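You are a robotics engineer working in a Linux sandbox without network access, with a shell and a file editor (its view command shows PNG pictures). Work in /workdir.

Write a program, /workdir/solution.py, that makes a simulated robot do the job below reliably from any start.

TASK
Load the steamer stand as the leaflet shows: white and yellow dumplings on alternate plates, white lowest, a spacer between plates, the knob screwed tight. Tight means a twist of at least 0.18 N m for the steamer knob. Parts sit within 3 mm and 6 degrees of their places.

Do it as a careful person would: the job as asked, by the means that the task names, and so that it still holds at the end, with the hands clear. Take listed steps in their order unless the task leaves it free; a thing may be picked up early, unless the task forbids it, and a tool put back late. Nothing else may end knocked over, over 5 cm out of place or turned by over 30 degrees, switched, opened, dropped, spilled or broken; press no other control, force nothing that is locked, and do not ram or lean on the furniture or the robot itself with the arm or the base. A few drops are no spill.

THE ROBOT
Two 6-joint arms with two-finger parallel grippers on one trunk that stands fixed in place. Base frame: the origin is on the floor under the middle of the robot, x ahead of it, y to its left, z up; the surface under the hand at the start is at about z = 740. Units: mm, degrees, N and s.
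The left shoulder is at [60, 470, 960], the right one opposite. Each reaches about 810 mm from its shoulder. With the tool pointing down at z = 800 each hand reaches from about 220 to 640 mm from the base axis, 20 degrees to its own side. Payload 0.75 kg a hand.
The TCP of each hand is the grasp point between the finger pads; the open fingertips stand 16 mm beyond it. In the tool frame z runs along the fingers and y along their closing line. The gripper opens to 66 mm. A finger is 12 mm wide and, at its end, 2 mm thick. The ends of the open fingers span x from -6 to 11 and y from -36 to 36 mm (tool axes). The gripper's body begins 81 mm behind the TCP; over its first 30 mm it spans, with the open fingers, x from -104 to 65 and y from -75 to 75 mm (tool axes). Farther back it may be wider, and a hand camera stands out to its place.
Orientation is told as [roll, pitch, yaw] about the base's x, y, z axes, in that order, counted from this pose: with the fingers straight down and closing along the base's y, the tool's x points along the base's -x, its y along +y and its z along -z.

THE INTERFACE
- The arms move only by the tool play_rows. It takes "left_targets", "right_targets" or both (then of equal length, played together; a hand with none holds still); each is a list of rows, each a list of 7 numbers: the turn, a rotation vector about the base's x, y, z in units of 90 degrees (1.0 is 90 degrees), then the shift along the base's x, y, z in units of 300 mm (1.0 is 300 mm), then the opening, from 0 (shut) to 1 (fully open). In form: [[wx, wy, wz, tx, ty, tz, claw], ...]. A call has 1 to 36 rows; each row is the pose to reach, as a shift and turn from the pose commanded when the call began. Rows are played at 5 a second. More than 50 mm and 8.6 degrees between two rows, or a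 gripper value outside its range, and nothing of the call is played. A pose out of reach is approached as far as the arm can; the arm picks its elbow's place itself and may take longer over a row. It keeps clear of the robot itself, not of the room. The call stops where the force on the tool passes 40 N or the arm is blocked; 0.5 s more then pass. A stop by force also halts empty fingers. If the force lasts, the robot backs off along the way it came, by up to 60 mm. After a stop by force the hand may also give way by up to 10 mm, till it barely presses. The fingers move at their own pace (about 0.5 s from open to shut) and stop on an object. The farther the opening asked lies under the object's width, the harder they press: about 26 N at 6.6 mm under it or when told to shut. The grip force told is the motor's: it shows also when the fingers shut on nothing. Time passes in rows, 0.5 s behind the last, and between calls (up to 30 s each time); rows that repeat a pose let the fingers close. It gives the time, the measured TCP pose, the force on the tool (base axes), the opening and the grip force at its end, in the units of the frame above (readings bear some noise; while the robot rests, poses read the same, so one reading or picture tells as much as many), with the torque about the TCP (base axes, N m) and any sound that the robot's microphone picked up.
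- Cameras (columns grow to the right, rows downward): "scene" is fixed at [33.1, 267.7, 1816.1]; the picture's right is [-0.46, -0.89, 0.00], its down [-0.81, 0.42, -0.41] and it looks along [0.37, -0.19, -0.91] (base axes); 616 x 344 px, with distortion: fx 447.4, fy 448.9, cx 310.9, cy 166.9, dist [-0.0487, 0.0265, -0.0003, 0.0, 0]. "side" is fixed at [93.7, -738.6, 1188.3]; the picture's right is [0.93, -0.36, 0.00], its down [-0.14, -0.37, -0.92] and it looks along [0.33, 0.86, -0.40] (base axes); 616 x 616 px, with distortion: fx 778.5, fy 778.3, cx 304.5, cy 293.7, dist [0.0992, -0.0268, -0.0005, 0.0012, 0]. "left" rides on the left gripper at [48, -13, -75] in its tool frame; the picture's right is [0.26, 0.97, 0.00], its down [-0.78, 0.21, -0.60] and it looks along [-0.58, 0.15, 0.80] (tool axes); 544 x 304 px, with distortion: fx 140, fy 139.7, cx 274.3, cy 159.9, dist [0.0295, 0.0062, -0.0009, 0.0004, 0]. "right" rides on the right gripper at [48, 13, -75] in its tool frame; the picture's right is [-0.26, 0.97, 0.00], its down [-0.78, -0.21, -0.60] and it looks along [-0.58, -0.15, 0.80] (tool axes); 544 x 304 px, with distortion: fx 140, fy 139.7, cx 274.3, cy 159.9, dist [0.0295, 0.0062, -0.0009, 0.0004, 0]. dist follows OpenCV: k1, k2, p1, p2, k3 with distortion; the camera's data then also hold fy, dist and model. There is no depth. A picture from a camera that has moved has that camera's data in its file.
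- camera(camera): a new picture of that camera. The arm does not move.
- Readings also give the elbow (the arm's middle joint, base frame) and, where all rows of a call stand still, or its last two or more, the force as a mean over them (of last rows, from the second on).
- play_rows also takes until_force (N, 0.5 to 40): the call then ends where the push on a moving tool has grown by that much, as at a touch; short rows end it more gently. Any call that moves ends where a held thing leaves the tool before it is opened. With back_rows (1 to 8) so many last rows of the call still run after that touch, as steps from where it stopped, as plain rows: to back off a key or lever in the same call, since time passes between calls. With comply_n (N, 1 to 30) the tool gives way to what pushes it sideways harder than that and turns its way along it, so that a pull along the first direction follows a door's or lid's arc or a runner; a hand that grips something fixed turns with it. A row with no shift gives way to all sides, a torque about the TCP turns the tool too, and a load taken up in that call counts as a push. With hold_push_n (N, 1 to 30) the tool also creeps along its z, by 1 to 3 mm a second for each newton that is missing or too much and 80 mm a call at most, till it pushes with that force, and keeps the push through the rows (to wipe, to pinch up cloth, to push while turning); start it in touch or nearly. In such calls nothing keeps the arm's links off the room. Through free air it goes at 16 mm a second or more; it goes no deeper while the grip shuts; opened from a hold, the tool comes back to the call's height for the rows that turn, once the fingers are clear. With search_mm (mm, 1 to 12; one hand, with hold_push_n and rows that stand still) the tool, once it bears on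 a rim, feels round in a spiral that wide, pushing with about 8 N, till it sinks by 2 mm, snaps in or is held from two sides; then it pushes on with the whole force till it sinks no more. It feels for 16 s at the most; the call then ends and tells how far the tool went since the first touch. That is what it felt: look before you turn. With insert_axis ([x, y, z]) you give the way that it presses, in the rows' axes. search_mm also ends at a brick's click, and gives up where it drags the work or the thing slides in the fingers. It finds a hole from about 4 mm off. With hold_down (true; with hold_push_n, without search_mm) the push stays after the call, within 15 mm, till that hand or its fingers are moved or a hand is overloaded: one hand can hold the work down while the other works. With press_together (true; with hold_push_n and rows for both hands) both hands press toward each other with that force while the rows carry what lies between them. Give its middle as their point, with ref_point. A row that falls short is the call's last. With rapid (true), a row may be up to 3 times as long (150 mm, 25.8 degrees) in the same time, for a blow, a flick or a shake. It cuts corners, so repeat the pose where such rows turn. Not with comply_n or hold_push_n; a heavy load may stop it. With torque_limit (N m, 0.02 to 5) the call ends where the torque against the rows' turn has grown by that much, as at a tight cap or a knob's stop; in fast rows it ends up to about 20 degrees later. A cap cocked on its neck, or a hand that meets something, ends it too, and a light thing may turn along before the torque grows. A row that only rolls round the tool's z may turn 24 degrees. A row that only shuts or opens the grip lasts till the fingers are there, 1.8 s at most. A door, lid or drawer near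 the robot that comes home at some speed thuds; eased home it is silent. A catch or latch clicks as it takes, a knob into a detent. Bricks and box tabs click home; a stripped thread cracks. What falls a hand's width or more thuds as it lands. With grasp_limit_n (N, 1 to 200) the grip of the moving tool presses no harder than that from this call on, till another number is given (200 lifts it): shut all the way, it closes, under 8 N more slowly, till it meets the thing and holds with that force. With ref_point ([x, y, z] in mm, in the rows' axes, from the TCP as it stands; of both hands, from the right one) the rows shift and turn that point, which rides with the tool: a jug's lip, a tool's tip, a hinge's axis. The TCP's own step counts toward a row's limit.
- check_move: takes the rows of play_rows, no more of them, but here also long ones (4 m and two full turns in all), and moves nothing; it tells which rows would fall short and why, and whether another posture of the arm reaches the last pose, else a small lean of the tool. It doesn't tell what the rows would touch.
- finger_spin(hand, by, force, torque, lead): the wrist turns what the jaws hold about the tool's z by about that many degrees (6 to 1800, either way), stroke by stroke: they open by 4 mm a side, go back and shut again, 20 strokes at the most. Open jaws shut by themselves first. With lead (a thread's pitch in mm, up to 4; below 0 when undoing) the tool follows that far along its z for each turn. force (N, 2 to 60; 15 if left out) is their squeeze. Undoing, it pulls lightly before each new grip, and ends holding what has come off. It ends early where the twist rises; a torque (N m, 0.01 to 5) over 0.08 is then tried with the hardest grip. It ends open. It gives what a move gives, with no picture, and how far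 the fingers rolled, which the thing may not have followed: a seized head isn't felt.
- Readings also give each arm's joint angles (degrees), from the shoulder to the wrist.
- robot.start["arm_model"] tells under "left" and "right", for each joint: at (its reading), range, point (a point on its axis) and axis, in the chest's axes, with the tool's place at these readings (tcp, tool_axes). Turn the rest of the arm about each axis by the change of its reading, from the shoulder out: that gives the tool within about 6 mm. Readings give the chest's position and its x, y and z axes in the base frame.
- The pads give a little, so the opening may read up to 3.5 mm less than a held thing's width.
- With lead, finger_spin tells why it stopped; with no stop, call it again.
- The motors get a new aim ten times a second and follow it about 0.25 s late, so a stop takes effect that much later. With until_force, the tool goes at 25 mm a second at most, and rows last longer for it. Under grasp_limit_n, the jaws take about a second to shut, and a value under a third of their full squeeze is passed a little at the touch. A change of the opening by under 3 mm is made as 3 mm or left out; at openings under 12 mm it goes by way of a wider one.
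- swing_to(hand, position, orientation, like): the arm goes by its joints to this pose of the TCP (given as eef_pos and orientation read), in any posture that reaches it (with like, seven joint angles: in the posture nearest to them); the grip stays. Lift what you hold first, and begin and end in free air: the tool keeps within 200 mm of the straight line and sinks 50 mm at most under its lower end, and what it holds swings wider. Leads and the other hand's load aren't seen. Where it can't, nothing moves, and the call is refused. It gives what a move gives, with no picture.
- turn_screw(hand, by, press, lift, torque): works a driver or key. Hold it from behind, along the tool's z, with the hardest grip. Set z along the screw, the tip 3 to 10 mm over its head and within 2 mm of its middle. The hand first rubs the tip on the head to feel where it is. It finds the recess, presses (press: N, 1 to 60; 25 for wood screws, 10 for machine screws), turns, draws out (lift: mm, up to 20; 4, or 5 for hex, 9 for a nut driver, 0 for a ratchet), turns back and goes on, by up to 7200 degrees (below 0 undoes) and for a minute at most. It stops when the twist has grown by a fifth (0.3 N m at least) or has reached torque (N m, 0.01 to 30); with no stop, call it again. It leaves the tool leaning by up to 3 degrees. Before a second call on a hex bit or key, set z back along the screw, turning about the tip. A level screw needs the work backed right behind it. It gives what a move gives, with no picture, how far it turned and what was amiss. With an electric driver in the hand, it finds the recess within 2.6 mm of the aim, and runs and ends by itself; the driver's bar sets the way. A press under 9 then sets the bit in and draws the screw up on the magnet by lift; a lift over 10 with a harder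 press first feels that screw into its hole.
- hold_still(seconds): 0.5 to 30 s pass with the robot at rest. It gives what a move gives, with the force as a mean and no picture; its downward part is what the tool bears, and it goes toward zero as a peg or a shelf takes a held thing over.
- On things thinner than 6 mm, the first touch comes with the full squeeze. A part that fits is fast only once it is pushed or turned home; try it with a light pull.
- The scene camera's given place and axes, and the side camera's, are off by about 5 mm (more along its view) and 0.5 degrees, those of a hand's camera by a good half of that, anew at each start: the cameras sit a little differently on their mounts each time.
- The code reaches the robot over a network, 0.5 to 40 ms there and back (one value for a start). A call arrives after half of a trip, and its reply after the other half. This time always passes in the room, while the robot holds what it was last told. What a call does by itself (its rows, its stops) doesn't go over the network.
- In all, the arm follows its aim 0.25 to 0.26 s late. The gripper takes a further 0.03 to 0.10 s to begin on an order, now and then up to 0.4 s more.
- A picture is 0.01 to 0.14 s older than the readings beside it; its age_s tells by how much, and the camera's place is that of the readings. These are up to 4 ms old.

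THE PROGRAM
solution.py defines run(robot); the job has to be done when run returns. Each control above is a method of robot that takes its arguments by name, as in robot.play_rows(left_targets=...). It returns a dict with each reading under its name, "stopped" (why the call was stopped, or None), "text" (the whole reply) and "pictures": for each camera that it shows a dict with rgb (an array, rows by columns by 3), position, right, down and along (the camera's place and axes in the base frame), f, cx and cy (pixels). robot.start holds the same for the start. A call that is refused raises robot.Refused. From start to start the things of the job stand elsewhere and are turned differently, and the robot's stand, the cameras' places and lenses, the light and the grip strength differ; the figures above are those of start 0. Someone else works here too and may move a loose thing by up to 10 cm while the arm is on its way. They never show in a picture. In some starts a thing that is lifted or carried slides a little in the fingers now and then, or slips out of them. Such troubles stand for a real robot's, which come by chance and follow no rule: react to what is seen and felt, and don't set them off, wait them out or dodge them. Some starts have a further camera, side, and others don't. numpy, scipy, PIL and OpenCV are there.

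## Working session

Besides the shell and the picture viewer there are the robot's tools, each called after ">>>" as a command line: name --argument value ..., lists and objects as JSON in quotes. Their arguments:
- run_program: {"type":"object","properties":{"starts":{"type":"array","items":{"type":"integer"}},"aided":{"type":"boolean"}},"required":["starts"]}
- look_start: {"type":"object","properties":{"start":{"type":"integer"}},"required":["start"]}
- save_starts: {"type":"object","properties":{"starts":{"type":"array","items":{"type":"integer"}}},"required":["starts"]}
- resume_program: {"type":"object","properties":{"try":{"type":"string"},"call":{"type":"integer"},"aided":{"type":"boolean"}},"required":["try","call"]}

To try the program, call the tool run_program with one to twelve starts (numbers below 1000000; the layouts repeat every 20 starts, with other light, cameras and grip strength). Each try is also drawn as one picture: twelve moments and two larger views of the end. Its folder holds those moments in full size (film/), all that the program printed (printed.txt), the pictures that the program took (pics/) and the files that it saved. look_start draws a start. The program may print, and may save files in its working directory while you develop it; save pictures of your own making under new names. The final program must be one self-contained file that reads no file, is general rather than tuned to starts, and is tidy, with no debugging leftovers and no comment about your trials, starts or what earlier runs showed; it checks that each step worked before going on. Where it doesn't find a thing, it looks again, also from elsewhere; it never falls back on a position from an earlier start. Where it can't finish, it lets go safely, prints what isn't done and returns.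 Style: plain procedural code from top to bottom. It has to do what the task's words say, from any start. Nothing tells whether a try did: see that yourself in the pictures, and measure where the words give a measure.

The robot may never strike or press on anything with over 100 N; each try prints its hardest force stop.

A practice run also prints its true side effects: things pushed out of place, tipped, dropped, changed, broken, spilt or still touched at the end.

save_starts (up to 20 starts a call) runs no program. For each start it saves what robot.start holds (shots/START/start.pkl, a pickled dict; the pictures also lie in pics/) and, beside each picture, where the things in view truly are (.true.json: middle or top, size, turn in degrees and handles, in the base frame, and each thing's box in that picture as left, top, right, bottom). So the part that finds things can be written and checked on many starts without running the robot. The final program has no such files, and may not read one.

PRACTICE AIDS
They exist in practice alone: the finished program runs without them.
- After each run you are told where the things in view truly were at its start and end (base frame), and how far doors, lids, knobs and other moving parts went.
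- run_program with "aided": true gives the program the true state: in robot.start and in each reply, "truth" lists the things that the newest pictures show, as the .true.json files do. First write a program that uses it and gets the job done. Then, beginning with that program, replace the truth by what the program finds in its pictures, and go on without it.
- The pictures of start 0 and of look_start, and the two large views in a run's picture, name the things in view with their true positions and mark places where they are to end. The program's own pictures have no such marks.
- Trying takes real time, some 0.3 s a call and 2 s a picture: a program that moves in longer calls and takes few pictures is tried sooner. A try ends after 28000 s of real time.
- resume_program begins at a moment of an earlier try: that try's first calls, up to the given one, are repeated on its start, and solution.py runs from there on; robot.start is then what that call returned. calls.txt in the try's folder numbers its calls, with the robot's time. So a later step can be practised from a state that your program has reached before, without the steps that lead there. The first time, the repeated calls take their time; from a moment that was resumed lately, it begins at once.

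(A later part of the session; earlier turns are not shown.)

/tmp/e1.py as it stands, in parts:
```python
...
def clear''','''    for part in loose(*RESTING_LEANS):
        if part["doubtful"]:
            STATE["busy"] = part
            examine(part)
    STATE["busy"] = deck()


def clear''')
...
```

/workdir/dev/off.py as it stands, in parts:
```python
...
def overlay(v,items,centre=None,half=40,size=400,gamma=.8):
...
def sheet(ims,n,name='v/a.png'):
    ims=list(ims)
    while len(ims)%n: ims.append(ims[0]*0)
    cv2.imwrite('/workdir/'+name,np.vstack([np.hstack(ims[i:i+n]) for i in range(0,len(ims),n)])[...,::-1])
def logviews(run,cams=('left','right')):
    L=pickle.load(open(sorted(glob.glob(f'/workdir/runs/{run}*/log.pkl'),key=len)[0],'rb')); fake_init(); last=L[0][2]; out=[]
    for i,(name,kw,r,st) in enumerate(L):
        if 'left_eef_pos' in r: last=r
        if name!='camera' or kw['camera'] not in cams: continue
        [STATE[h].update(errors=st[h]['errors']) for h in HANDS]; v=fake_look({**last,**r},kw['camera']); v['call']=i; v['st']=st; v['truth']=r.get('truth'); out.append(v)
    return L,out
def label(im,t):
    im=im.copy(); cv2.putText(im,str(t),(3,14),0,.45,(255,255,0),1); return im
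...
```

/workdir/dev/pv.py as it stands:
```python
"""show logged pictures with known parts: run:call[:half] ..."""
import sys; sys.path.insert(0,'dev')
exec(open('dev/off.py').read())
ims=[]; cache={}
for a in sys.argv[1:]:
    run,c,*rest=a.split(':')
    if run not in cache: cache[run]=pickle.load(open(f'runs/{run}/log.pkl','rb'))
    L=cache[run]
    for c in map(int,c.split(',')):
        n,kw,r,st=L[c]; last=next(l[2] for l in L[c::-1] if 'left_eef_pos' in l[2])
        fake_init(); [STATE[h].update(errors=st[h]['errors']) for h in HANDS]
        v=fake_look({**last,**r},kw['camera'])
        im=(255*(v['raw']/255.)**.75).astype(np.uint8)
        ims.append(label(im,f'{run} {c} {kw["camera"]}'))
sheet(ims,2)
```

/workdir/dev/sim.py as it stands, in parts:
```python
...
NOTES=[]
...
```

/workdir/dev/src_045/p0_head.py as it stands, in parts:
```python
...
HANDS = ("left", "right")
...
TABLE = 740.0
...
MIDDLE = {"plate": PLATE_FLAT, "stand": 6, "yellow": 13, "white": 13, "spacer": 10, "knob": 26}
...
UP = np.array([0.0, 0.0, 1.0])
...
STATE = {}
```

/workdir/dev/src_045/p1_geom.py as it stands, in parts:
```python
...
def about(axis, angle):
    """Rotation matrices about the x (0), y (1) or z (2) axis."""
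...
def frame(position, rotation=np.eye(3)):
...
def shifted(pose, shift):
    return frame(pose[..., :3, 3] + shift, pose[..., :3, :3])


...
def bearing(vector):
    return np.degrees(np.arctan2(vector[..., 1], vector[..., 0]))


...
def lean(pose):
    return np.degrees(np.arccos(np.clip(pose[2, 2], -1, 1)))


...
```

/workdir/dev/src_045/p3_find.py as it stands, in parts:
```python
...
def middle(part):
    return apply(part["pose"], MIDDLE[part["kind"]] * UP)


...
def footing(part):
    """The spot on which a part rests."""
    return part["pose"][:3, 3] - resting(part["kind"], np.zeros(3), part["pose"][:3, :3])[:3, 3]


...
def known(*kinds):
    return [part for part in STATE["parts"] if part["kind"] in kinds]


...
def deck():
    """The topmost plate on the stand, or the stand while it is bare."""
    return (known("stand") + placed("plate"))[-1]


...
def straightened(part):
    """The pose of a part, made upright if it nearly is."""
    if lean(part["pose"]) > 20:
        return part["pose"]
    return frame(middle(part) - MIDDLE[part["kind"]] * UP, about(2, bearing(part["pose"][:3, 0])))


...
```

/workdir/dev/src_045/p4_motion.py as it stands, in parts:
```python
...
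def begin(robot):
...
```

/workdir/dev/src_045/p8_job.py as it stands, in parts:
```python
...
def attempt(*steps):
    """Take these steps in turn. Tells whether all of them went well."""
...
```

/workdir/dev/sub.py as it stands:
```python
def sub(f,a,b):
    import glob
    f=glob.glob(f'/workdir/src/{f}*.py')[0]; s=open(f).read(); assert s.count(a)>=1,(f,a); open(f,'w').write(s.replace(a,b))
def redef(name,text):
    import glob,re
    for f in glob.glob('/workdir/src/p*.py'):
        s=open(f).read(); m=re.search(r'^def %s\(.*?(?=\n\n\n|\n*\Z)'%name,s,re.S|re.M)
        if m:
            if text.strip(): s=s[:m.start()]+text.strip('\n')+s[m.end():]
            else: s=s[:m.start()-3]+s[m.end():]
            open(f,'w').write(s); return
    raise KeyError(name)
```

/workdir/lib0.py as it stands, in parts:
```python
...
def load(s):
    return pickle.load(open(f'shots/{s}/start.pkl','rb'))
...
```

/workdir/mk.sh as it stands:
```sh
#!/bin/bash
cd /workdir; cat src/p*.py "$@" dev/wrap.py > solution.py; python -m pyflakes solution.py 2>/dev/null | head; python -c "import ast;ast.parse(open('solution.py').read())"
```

>>> run_program --starts '[83,93,112,113]'

```text
start 83: the program ran to its end; ended at 1304 s after 878 calls; force stops 0; side effects: none; picture: runs/045_start83/film.png
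truly, at the start (base frame, mm): steamer stand middle [459.0, 15.0, 826.0], turned -108.0 degrees; steamer plate middle [298.0, 212.0, 754.0], turned -95.0 degrees; white dumpling middle [381.0, -208.0, 759.0], turned 30.0 degrees; white dumpling middle [386.0, -268.0, 759.0], turned 56.0 degrees; white dumpling middle [390.0, -325.0, 759.0], turned -46.0 degrees; brass spacer middle [267.0, 94.0, 750.0], turned -78.0 degrees; steamer plate middle [498.0, 225.0, 754.0], turned -65.0 degrees; yellow dumpling middle [494.0, -199.0, 759.0], turned 8.0 degrees; yellow dumpling middle [499.0, -255.0, 759.0], turned -152.0 degrees; yellow dumpling middle [505.0, -314.0, 759.0], turned 128.0 degrees; brass spacer middle [305.0, 35.0, 750.0], turned -87.0 degrees; steamer plate middle [308.0, 422.0, 754.0], turned -37.0 degrees; white dumpling middle [438.0, -204.0, 759.0], turned -117.0 degrees; white dumpling middle [442.0, -260.0, 759.0], turned 18.0 degrees; white dumpling middle [446.0, -318.0, 759.0], turned 57.0 degrees; brass spacer middle [262.0, 25.0, 750.0], turned -99.0 degrees
truly, at the end (base frame, mm): steamer stand middle [415.0, -73.0, 826.0], turned -118.0 degrees; steamer plate middle [415.0, -73.0, 889.0], turned -15.0 degrees; white dumpling middle [385.0, -41.0, 768.0], turned 69.0 degrees; white dumpling middle [457.0, -63.0, 852.0], turned 109.0 degrees; white dumpling middle [402.0, -113.0, 852.0], turned 19.0 degrees; brass spacer middle [415.0, -73.0, 872.0], turned -104.0 degrees; steamer plate middle [415.0, -73.0, 805.0], turned -135.0 degrees; yellow dumpling middle [427.0, -29.0, 810.0], turned -113.0 degrees; yellow dumpling middle [373.0, -84.0, 810.0], turned -135.0 degrees; yellow dumpling middle [445.0, -104.0, 894.0], turned 174.0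 degrees; brass spacer middle [415.0, -73.0, 788.0], turned -54.0 degrees; steamer plate middle [415.0, -73.0, 847.0], turned 163.0 degrees; white dumpling middle [458.0, -62.0, 768.0], turned -113.0 degrees; white dumpling middle [402.0, -113.0, 768.0], turned -10.0 degrees; white dumpling middle [385.0, -40.0, 852.0], turned 123.0 degrees; brass spacer middle [415.0, -73.0, 830.0], turned -135.0 degrees
The steamer is loaded and its knob is tight.
calls 879 pics 179 cpu 78

start 93: the program ran to its end; ended at 1335 s after 898 calls; force stops 0; side effects: none; picture: runs/045_start93/film.png
truly, at the start (base frame, mm): steamer stand middle [530.0, -54.0, 826.0], turned 43.0 degrees; steamer plate middle [407.0, 166.0, 754.0], turned -84.0 degrees; white dumpling middle [430.0, -237.0, 759.0], turned 13.0 degrees; white dumpling middle [418.0, -296.0, 759.0], turned 39.0 degrees; white dumpling middle [405.0, -351.0, 759.0], turned -63.0 degrees; brass spacer middle [341.0, 41.0, 750.0], turned -58.0 degrees; steamer plate middle [622.0, 159.0, 754.0], turned -65.0 degrees; yellow dumpling middle [541.0, -260.0, 759.0], turned -9.0 degrees; yellow dumpling middle [530.0, -316.0, 759.0], turned -168.0 degrees; yellow dumpling middle [518.0, -374.0, 759.0], turned 111.0 degrees; brass spacer middle [408.0, -14.0, 750.0], turned -70.0 degrees; steamer plate middle [405.0, 355.0, 754.0], turned -40.0 degrees; white dumpling middle [486.0, -250.0, 759.0], turned -133.0 degrees; white dumpling middle [474.0, -305.0, 759.0], turned 1.0 degrees; white dumpling middle [461.0, -361.0, 759.0], turned 41.0 degrees; brass spacer middle [338.0, -53.0, 750.0], turned -92.0 degrees
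truly, at the end (base frame, mm): steamer stand middle [435.0, -104.0, 826.0], turned 42.0 degrees; steamer plate middle [435.0, -104.0, 847.0], turned -148.0 degrees; white dumpling middle [454.0, -65.0, 768.0], turned 23.0 degrees; white dumpling middle [391.0, -107.0, 768.0], turned 80.0 degrees; white dumpling middle [457.0, -140.0, 852.0], turned -124.0 degrees; brass spacer middle [435.0, -104.0, 872.0], turned -58.0 degrees; steamer plate middle [435.0, -104.0, 889.0], turned -86.0 degrees; yellow dumpling middle [478.0, -101.0, 810.0], turned 11.0 degrees; yellow dumpling middle [416.0, -142.0, 810.0], turned -139.0 degrees; yellow dumpling middle [408.0, -69.0, 894.0], turned 172.0 degrees; brass spacer middle [435.0, -104.0, 830.0], turned -88.0 degrees; steamer plate middle [435.0, -104.0, 763.0], turned -146.0 degrees; white dumpling middle [457.0, -141.0, 768.0], turned -119.0 degrees; white dumpling middle [453.0, -66.0, 852.0], turned -60.0 degrees; white dumpling middle [392.0, -105.0, 852.0], turned 89.0 degrees; brass spacer middle [435.0, -103.0, 788.0], turned -61.0 degrees
Mishap: the spacer slipped out of the fingers.
The steamer is loaded and its knob is tight.
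calls 899 pics 180 cpu 84

start 112: the program ran to its end; ended at 1324 s after 891 calls; force stops 0; side effects: none; picture: runs/045_start112/film.png
truly, at the start (base frame, mm): steamer stand middle [472.0, 29.0, 826.0], turned -101.0 degrees; steamer plate middle [366.0, 225.0, 754.0], turned -90.0 degrees; white dumpling middle [384.0, -236.0, 759.0], turned 54.0 degrees; white dumpling middle [413.0, -289.0, 759.0], turned 80.0 degrees; white dumpling middle [438.0, -340.0, 759.0], turned -23.0 degrees; brass spacer middle [294.0, 20.0, 750.0], turned -74.0 degrees; steamer plate middle [548.0, 225.0, 754.0], turned -65.0 degrees; yellow dumpling middle [484.0, -182.0, 759.0], turned 31.0 degrees; yellow dumpling middle [511.0, -232.0, 759.0], turned -128.0 degrees; yellow dumpling middle [540.0, -284.0, 759.0], turned 152.0 degrees; brass spacer middle [319.0, 101.0, 750.0], turned 70.0 degrees; steamer plate middle [366.0, 436.0, 754.0], turned -41.0 degrees; white dumpling middle [434.0, -210.0, 759.0], turned -93.0 degrees; white dumpling middle [461.0, -260.0, 759.0], turned 41.0 degrees; white dumpling middle [488.0, -310.0, 759.0], turned 81.0 degrees; brass spacer middle [361.0, 50.0, 750.0], turned -103.0 degrees
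truly, at the end (base frame, mm): steamer stand middle [405.0, -58.0, 826.0], turned -113.0 degrees; steamer plate middle [405.0, -57.0, 847.0], turned 168.0 degrees; white dumpling middle [372.0, -28.0, 768.0], turned 111.0 degrees; white dumpling middle [447.0, -43.0, 852.0], turned 134.0 degrees; white dumpling middle [396.0, -100.0, 852.0], turned 54.0 degrees; brass spacer middle [406.0, -57.0, 830.0], turned -77.0 degrees; steamer plate middle [406.0, -58.0, 805.0], turned -132.0 degrees; yellow dumpling middle [438.0, -87.0, 810.0], turned 28.0 degrees; yellow dumpling middle [413.0, -15.0, 810.0], turned -141.0 degrees; yellow dumpling middle [438.0, -86.0, 894.0], turned 178.0 degrees; brass spacer middle [405.0, -57.0, 872.0], turned 117.0 degrees; steamer plate middle [405.0, -58.0, 763.0], turned 169.0 degrees; white dumpling middle [447.0, -42.0, 768.0], turned -85.0 degrees; white dumpling middle [396.0, -101.0, 768.0], turned 29.0 degrees; white dumpling middle [374.0, -28.0, 852.0], turned 137.0 degrees; brass spacer middle [405.0, -58.0, 788.0], turned -63.0 degrees
Mishap: the white dumpling is not where it seemed to be.
The steamer is loaded and its knob is tight.
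calls 892 pics 183 cpu 81

start 113: the program ran to its end; ended at 757 s after 369 calls; force stops 0; side effects: none; picture: runs/045_start113/film.png
truly, at the start (base frame, mm): steamer stand middle [530.0, -54.0, 826.0], turned 43.0 degrees; steamer plate middle [407.0, 166.0, 754.0], turned -84.0 degrees; white dumpling middle [430.0, -238.0, 759.0], turned 13.0 degrees; white dumpling middle [418.0, -296.0, 759.0], turned 39.0 degrees; white dumpling middle [405.0, -351.0, 759.0], turned -63.0 degrees; brass spacer middle [341.0, 41.0, 750.0], turned -58.0 degrees; steamer plate middle [622.0, 159.0, 754.0], turned -65.0 degrees; yellow dumpling middle [541.0, -261.0, 759.0], turned -9.0 degrees; yellow dumpling middle [530.0, -316.0, 759.0], turned -168.0 degrees; yellow dumpling middle [518.0, -374.0, 759.0], turned 111.0 degrees; brass spacer middle [408.0, -15.0, 750.0], turned -70.0 degrees; steamer plate middle [405.0, 355.0, 754.0], turned -40.0 degrees; white dumpling middle [486.0, -250.0, 759.0], turned -133.0 degrees; white dumpling middle [473.0, -305.0, 759.0], turned 1.0 degrees; white dumpling middle [461.0, -361.0, 759.0], turned 41.0 degrees; brass spacer middle [338.0, -53.0, 750.0], turned -92.0 degrees
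truly, at the end (base frame, mm): steamer stand middle [381.0, -111.0, 826.0], turned 47.0 degrees; steamer plate middle [407.0, 166.0, 754.0], turned -84.0 degrees; white dumpling middle [392.0, -69.0, 768.0], turned 32.0 degrees; white dumpling middle [338.0, -121.0, 768.0], turned 79.0 degrees; white dumpling middle [405.0, -351.0, 759.0], turned -63.0 degrees; brass spacer middle [341.0, 41.0, 750.0], turned -58.0 degrees; steamer plate middle [622.0, 159.0, 754.0], turned -65.0 degrees; yellow dumpling middle [541.0, -261.0, 759.0], turned -9.0 degrees; yellow dumpling middle [530.0, -316.0, 759.0], turned -168.0 degrees; yellow dumpling middle [518.0, -374.0, 759.0], turned 111.0 degrees; brass spacer middle [362.0, 8.0, 750.0], turned -70.0 degrees; steamer plate middle [381.0, -111.0, 763.0], turned -137.0 degrees; white dumpling middle [412.0, -143.0, 768.0], turned -135.0 degrees; white dumpling middle [473.0, -305.0, 759.0], turned 1.0 degrees; white dumpling middle [461.0, -361.0, 759.0], turned 41.0 degrees; brass spacer middle [381.0, -111.0, 788.0], turned -62.0 degrees
Mishap: no hand gets at the knob.
Mishap: no hand gets at the knob.
Mishap: no hand gets at the knob.
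Mishap: no hand gets at the knob.
Mishap: no hand gets at the knob.
Mishap: no hand gets at the knob.
Mishap: no hand gets at the knob.
Not done: the knob is not tight. Still to go on the stand: 3 x plate, 6 x yellow dumpling, 1 x knob, 2 x space
calls 370 pics 111 cpu 105
```

```bash
cd /workdir && grep -v "^  gauge\|^  in \|^  watch\|^  width\|set down\|off by\|recheck" runs/045_start113/trace.txt | grep -n "take\|Mishap\|knob\|stand\|route" | cut -c1-130 | head -40; grep -B3 -A5 "Mishap" runs/045_start112/trace.txt | cut -c1-170
```

```text
2:  find stand (532,-53,745)0.75 (532,-52,745)0.73
6:  find knob (371,-115,765)0.89 (457,-509,753)0.21L90 (483,-248,748)0.13L179
9:== take knob 53 right head -20 tilt 37
10:  locate 55 right knob [ 372.01 -116.09  739.74] [ 0.11 -0.4 ] yaw 0.0 score 0.95 share 1.00 
11:  locate 69 right knob [402.7   45.13 740.01] [ 0.93 -0.71] yaw 50.0 score 0.95 share 1.00 
12:== take spacer 70 right head 20 tilt 30
15:stand shift [531.54 -52.6  745.67] [441.54 -97.6  740.  ]
16:== take stand 87 right head -0 tilt 47
17:  locate 88 right stand [531.51 -53.07 739.63] [-0.03 -0.47] yaw 0.0 score 0.52 share 0.72 
18:  locate 97 right stand [442.96 -97.62 739.65] [ 1.42 -0.02] yaw 0.0 score 0.59 share 0.78 
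19:  locate 100 left stand [442.71 -97.   739.65] [-0.25  0.62] yaw 0.0 score 0.56 share 0.69 
20:== take plate 102 left head 60 tilt 47
24:== take spacer 136 right head 70 tilt 47
28:== take white 162 right head -40 tilt 42
33:== take white 186 right head 90 tilt 30
38:== take white 209 right head -60 tilt 20
47:== take knob 235 right head 70 tilt 30
48:  locate 237 right knob [396.74  40.36 740.  ] [-5.96 -4.77] yaw 50.0 score 0.02 share 0.00 
49:Mishap: the knob is not where it should be.
50:  on the rod? knob []
56:  find knob (456,30,753)0.73L7 (458,27,749)0.56L102 (458,27,749)0.55L103
57:  examine 255 knob 4 [455.1   36.78 735.  ] 740.0 [455.23  28.19 749.72] lean 82 head -76 best 0.55 up 0.38 score 0.23
62:== take knob 259 right head -76 tilt -40
63:  locate 261 right knob [479.1   34.08 749.2 ] [ 30.15 -19.09] yaw -7.0 score 0.63 share 0.60 lean 90
64:Mishap: no hand gets at the knob.
69:  locate 271 left knob [480.07  26.17 749.39] [ 0.97 -7.92] yaw -99.3 score 0.87 share 0.84 lean 90
75:stand shift [442.8  -97.42 763.3 ] [ 377.8  -107.42  740.  ]
76:== take plate 275 right head 10 tilt 47
79:Mishap: no hand gets at the knob.
84:  locate 299 left knob [479.74  26.16 749.88] [-0.33 -0.  ] yaw -99.1 score 0.85 share 0.73 lean 89
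90:Mishap: no hand gets at the knob.
95:  locate 312 left knob [480.88  25.52 749.35] [ 1.14 -0.65] yaw 165.9 score 0.89 share 0.90 lean 89
101:Mishap: no hand gets at the knob.
106:  locate 325 left knob [479.9   26.32 749.94] [-0.98  0.8 ] yaw 166.4 score 0.86 share 0.72 lean 89
112:Mishap: no hand gets at the knob.
117:  locate 338 left knob [479.96  24.93 749.4 ] [ 0.06 -1.39] yaw -100.1 score 0.84 share 0.81 lean 89
123:Mishap: no hand gets at the knob.
128:  locate 351 left knob [480.1   26.49 749.4 ] [0.13 1.56] yaw -98.3 score 0.85 share 0.77 lean 89
134:Mishap: no hand gets at the knob.
139:  locate 364 left knob [479.57  25.81 749.91] [-0.52 -0.68] yaw 173.7 score 0.83 share 0.68 lean 89
  brass 21
== take white 527 right head -60 tilt 30
  examine 539 white 4 [ 420.08 -284.11  742.94] 743.6 [ 425.57 -283.37  758.72] lean 133 head -122 best 0.60 up 0.40 score 0.07
Mishap: the white dumpling is not where it seemed to be.
  locate 550 right yellow [ 541.15 -284.62  743.59] [0.15 0.39] yaw 0.0 score 0.94 share 0.96 
  locate 550 right white [ 438.92 -339.32  743.4 ] [-0.94  0.15] yaw 0.0 score 0.74 share 0.84 
  find white (449,-244,758)0.69L8 (449,-243,759)0.68L5 (437,-340,756)0.68L4
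  examine 558 white 4 [ 448.69 -244.27  742.82] 743.6 [ 448.58 -244.02  756.52] lean 0 head -17 best 1.57 up 1.57 score 0.79
== take white 559 right head -40 tilt 30
```

```bash
cd /workdir && sed -n '/^def tip_height/,$p' src/p5*.py
```

```text
def tip_height(part):
    """How far above its foot the fingertips take a part. At arm's length they reach only high up on the rod."""
    higher = np.clip(1.5 * (arm_length(part) - LEANING_REACH - 30), 0, 50)
    return TIP_HEIGHT[part["kind"]] + higher * (part["kind"] == "stand")


def grasps(part, tilts):
    """Tool poses for taking a part with the jaws closing level."""
    kind, pose, spot = part["kind"], part["pose"], middle(part)
    if kind in SOFT or abs(pose[2, 2]) > 0.94:
        tips = max(spot[2] + tip_height(part) - MIDDLE[kind], TABLE + 4)
    else:
        tips = spot[2] + 4.5 - RADIUS[kind]
    headings = YAWS + bearing(pose[:3, 2]) * (lean(pose) > 20)
    axes = attitude(headings[:, None], tilts).reshape(-1, 3, 3)
    places = spot - axes @ [0 if kind == "knob" else 2, 0, 9]
    places[:, 2] = tips - (axes @ finger_corners(0)[0, 0].T)[:, 2].min(1)
    return frame(places, axes)


def skew(part, picks):
    """What it costs if the jaws close neither square across a part's axis nor on a spacer's ends."""
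    along = np.minimum(abs(picks[..., :3, 1] @ part["pose"][:3, 2]), 1)
    if part["kind"] == "knob":
        return np.where(along < 0.55, 10 * along, np.inf)
    return 10 * along * np.sqrt(1 - along ** 2) * (part["kind"] == "spacer")


def strain(hand, poses, rise, load):
    """What it costs a hand to come down on these poses from this height; infinite out of reach."""
    low, high = [joints_for(hand, shifted(poses, height * UP)) for height in (0, rise)]
    margin = np.minimum(joint_margin(low), joint_margin(high))
    swerve = abs(low[..., 5] - high[..., 5]) / 60
    stretch = np.maximum(90 - np.minimum(low[..., 2], high[..., 2]), 0) / 40
    # Close to the rod, the way in and out leads over its top.
    over = shifted(poses, np.maximum(TABLE + ROD_TOP + 35 - poses[..., 2:3, 3], 0) * UP)
    boxed_in = (apart(poses, deck()["pose"]) < 110) & (joint_margin(joints_for(hand, over)) < 0)
    cost = np.exp(-abs(margin) / 8) + swerve + (1 + load) * stretch ** 2 + 5 * boxed_in
    return np.where((margin > 0) & (swerve < 1), cost, np.inf), low[..., 5]


def headroom(part):
    """How far above its grasp a hand is clear of a part, and of the rod if the part is on the stand."""
    on_stand = part["placed"] and part["kind"] not in SOFT or part["kind"] == "stand"
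    return TABLE + ROD_TOP + 25 - part["pose"][2, 3] - tip_height(part) if on_stand else HOVER


def room_at(hand, kind, pose, solids):
    """How wide a hand at this pose may open round a part, and what any lack of room costs."""
    # The robot keeps clear of its own body by its readings.
    read = forward(hand, joints_for(hand, pose))
    narrow = GRIP_WIDTH[kind] + 6
    for opening, nearest, cost in ((GAPE[kind], 0.5, 0), (narrow, 0.9, 3)):
        points = gripper_points(hand, opening, narrow)
        nearness = crowding([pose], points, solids)[0]
        if nearness < nearest and crowding([read], points, BODY)[0] < nearest - 0.2:
            return opening, cost + 4 * nearness
    return narrow, np.inf


def failures_at(pose):
    """How often something has just gone wrong with a hand at about this pose."""
    return sum(apart(pose, other) < 25 and np.trace(pose[:3, :3].T @ other[:3, :3]) > 2.8 for other in STATE["failed"])


def plan(part, picks, goals, rise, hands=HANDS):
    """The best way to bring a part to one of its goals: hand, tool pose at the pick, goal and cost."""
    places = goals @ np.linalg.inv(part["pose"]) @ picks[:, None]
    solids, load = obstacles(part), WEIGHT.get(part["kind"], 0.0)
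    best = (None, None, None, np.inf)
    for hand in hands:
        held = bool(STATE[hand]["holds"])
        pick_cost, pick_roll = strain(hand, picks[:, None], headroom(part), load)
        place_cost, place_roll = strain(hand, places, rise, load)
        # The camera measures best what lies straight below it.
        slant = 1 + picks[:, None, 2, :3] @ CAMERA_SIGHT
        costs = (0 if held else pick_cost + skew(part, picks[:, None])) + place_cost + 2 * slant
        costs += abs(pick_roll - place_roll) / 400 + abs(pick_roll - STATE[hand]["joints"][5]) / 2000
        costs[(abs(places[..., 2, 1]) > (0.3 if held else 0.1)) | (places[..., 2, 2] > -0.4)] = np.inf
        crowded = {}
        for i, j in zip(*np.unravel_index(np.argsort(costs, None), costs.shape)):
            cost = costs[i, j]
            if cost >= best[3]:
                break
            for pose in [shifted(places[i, j], 5 * UP)] if held else [picks[i], places[i, j]]:
                key = (pose + 0.0012).round(2).tobytes()
                if key not in crowded and cost < best[3]:
                    crowded[key] = room_at(hand, part["kind"], pose, solids)[1] + 2 * failures_at(pose)
                cost += crowded.get(key, np.inf)
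            if held and cost < best[3]:
                cost += 5 * np.isinf(room_at(hand, part["kind"], places[i, j], solids)[1])
            if cost < best[3]:
                best = (hand, picks[i], goals[j], cost)
    return best
```

```bash
cd /workdir && python dev/pv.py 045_start113:237,248,255,261,271,299 2>&1 | tail -1; python - <<'E'
import pickle
L=pickle.load(open('runs/045_start113/log.pkl','rb'))
print([(i,l[1]['camera'][0]) for i,l in enumerate(L) if l[0]=='camera' and 230<i<275])
E
```

```text
KeyError: 'camera'
[(231, 'r'), (234, 'r'), (237, 'r'), (240, 'r'), (243, 'l'), (245, 'l'), (247, 'l'), (249, 'l'), (251, 'l'), (253, 'l'), (255, 'l'), (258, 'r'), (261, 'r'), (264, 'r'), (267, 'l'), (269, 'l'), (271, 'l'), (274, 'r')]
```

```bash
cd /workdir && python dev/pv.py 045_start113:247,255,261,271 2>&1 | tail -1
```

```text
(no output)
```

View /workdir/v/a.png

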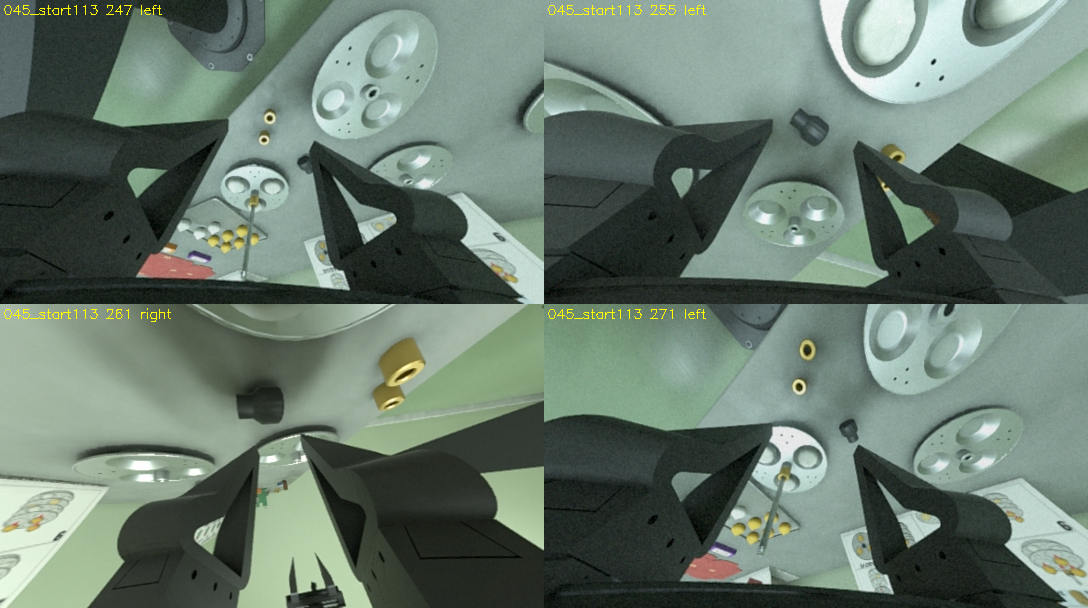

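```bash
cd /workdir && cat > dev/k9.py <<'E'
import sys; exec(open('/workdir/dev/off.py').read())
L,V=logviews('045_start113')
p=frame([402.7,45.1,740]); ims=[]
for v in V:
    if v['call'] in (135,161,231,234,237,240,243,245,249,251):
        ims.append(label(overlay(v,[('knob',p)],half=60,size=220),v['call']))
sheet(ims,5)
for i in range(232,240):
    n,kw,r,st=L[i]
    if n!='camera': print(i,r['clock'],len(kw.get('right_targets',[])),r['right_eef_pos'],r['right_orientation'],r['right_contact_force'], [l for l in r['text'].split('\n') if 'sound' in l or 'heard' in l])
E
python dev/k9.py
```

```text
232 385.7 6 [393.4, -109.2, 941.3] [-1.2, 18.1, 157.5] [-1.0, 0.1, -7.9] []
233 393.4 36 [444.0, -99.7, 958.4] [-2.1, 31.3, -108.6] [13.3, 10.4, -0.1] []
235 395.9 7 [403.5, 38.1, 836.8] [-2.0, 30.8, -113.2] [-7.9, -10.5, 2.9] []
236 397.0 3 [402.4, 38.1, 816.1] [-2.3, 30.6, -113.4] [2.7, 3.7, 4.3] []
238 400.2 12 [400.8, 38.4, 975.8] [-2.4, 30.6, -112.8] [-1.2, -1.4, -7.9] []
239 401.8 5 [385.0, 59.7, 957.3] [-2.4, 30.8, -94.4] [-13.4, -17.2, -5.1] []
```

View /workdir/v/a.png

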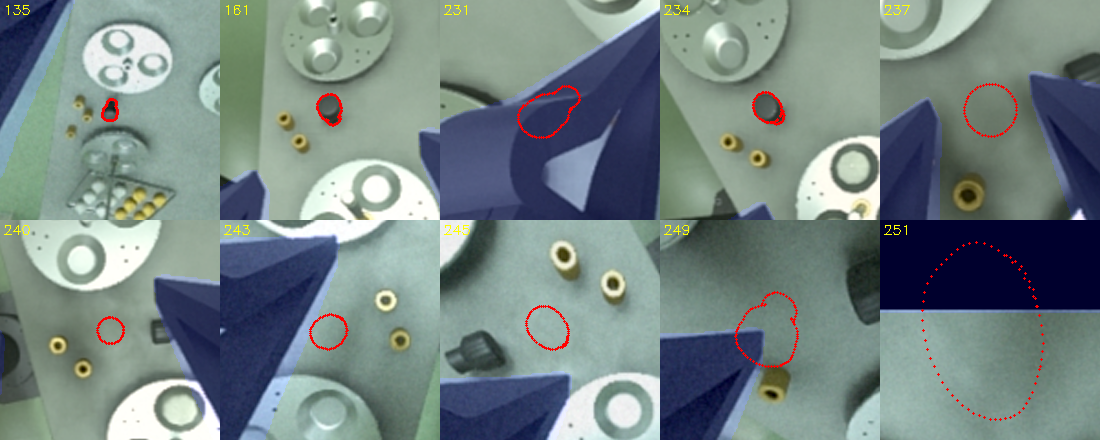

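```bash
cd /workdir && python - <<'E'
import sys,re; sys.path.insert(0,'dev')
from sub import sub, redef
redef('straightened','''def settled(part):
    """The pose of a part, made upright if it nearly is, and no lower than the table lets it be."""
    if lean(part["pose"]) < 20:
        yaw = bearing(part["pose"][:3, 0])
        part = dict(part, pose=frame(middle(part) - MIDDLE[part["kind"]] * UP, about(2, yaw)))
    return shifted(part["pose"], max(TABLE - 1 - footing(part)[2], 0) * UP)
''')
sub('p3','"pose": straightened(part), "placed": False,\n                                   "doubtful": "table" in STATE})','"pose": settled(part), "placed": False, "doubtful": "table" in STATE})')
sub('p6','part["pose"] = straightened(found)','part["pose"] = settled(found)')
sub('p6','''        spot = footing(found)
        askew''','''        spot = footing(found)
        spot[2] = max(spot[2], TABLE)
        askew''')
sub('p8','''        if part["doubtful"]:
            STATE["busy"] = part''','''        if part["doubtful"] or lean(part["pose"]) > 20:
            STATE["busy"] = part''')
E
cat > dev/t11.py <<'E'
import sys; __name__='x'; exec(open('/workdir/dev/sim.py').read())
import copy
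L=pickle.load(open('runs/045_start113/log.pkl','rb'))
for c in (274,300):
  for low in (0,1):
    st=L[c][3]; r=next(l[2] for l in L[c::-1] if 'left_eef_pos' in l[2])
    begin(types.SimpleNamespace(start=r,Refused=KeyError))
    STATE.update(copy.deepcopy(st['full']))
    for h in HANDS: STATE[h].update(errors=st[h]['errors'])
    STATE['busy']=deck(); NOTES.clear()
    k=known('knob')[0]; print(footing(k)); k['pose']=shifted(settled(k),(1-low)*UP); print(footing(k))
    buf=io.StringIO()
    with contextlib.redirect_stdout(buf): ok=attempt(load_steamer)
    print(c,ok,[' '.join(l.split()[2:]) for l in buf.getvalue().splitlines() if l.startswith('== take')][:4],NOTES[:5],[l for l in buf.getvalue().splitlines() if l.startswith('Mis')])
E
timeout 570 python dev/t11.py
```

```text
[463.29  28.91 735.66]
[463.29  28.91 740.  ]
274 True ['knob 1 left head -9 tilt 37', 'plate 17 left head -80 tilt 47', 'spacer 38 right head 40 tilt 20', 'yellow 57 right head 80 tilt 42'] [] []
[463.29  28.91 735.66]
[463.29  28.91 739.  ]
274 True ['knob 307 left head -9 tilt 37', 'plate 323 left head -80 tilt 47', 'spacer 344 right head 40 tilt 20', 'yellow 363 right head 80 tilt 42'] [] []Traceback (most recent call last):
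  File "/workdir/dev/t11.py", line 8, in <module>
    STATE.update(copy.deepcopy(st['full']))
                               ~~^^^^^^^^
KeyError: 'full'
```

```bash
cd /workdir && ./mk.sh; rm -rf dev/src_046; cp -r src dev/src_046; python dev/sim.py 13; cat dev/chk039.py | cut -c1-160 | tail -22
```

```text
13 True 24  t12 [] []
100:([(383,48,805,177),(383,48,763,-122),(383,48,847,117)],[(386,88,768),(345,26,768),(417,25,852),(421,68,810),(346,70,810),(348,70,894),(419,24,768),(384,91,8
106:([(435,-100,805,-79),(436,-100,889,-78),(435,-100,763,-138)],[(464,-131,768),(449,-60,852),(394,-110,852),(477,-93,810),(421,-142,810),(407,-68,894),(450,-6
110:([(379,-51,763,173),(379,-50,805,-127),(379,-51,847,173)],[(416,-33,768),(345,-25,768),(374,-94,768),(383,-9,810),(413,-75,810),(339,-68,810),(419,-35,852),
177:([(396,-48,763,-145),(396,-49,847,-146),(396,-48,805,155)],[(419,-83,768),(414,-8,768),(418,-86,852),(438,-45,810),(373,-12,810),(372,-14,894),(354,-51,768)
}
allr=[]
for s,(P,D) in R.items():
    lv={round((p[2]-763)/42):p for p in P}
    yaws=[((p[3]-60*l+60)%120) for l,p in lv.items()]
    y0=yaws[0]; dev=[(y-y0+60)%120-60 for y in yaws]
    out=[]
    for d in D:
        l=round((d[2]-768)/42)
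        if l in lv: c=np.array(lv[l][:2],float); yaw=lv[l][3]; m=''
        else: c=np.mean([p[:2] for p in P],0); yaw=y0+np.mean(dev)-60+60*l; m='*'
        a=np.radians(yaw+90+120*np.arange(3)); W=c+43*np.c_[np.cos(a),np.sin(a)]
        e=np.array(d[:2])-W; k=np.linalg.norm(e,axis=1).argmin()
        rad=e[k]@[np.cos(a[k]),np.sin(a[k])]; tan=e[k]@[-np.sin(a[k]),np.cos(a[k])]
        out.append("%.1f%s"%(np.linalg.norm(e[k]),m)); allr.append((l,rad,tan,*e[k],m==''))
    print(s,'stagger',dev,' '.join(out))
A=np.array(allr)
for l in range(4): print(l,A[A[:,0]==l][:,1:5].mean(0).round(2),A[A[:,0]==l][:,1:5].std(0).round(2))
```

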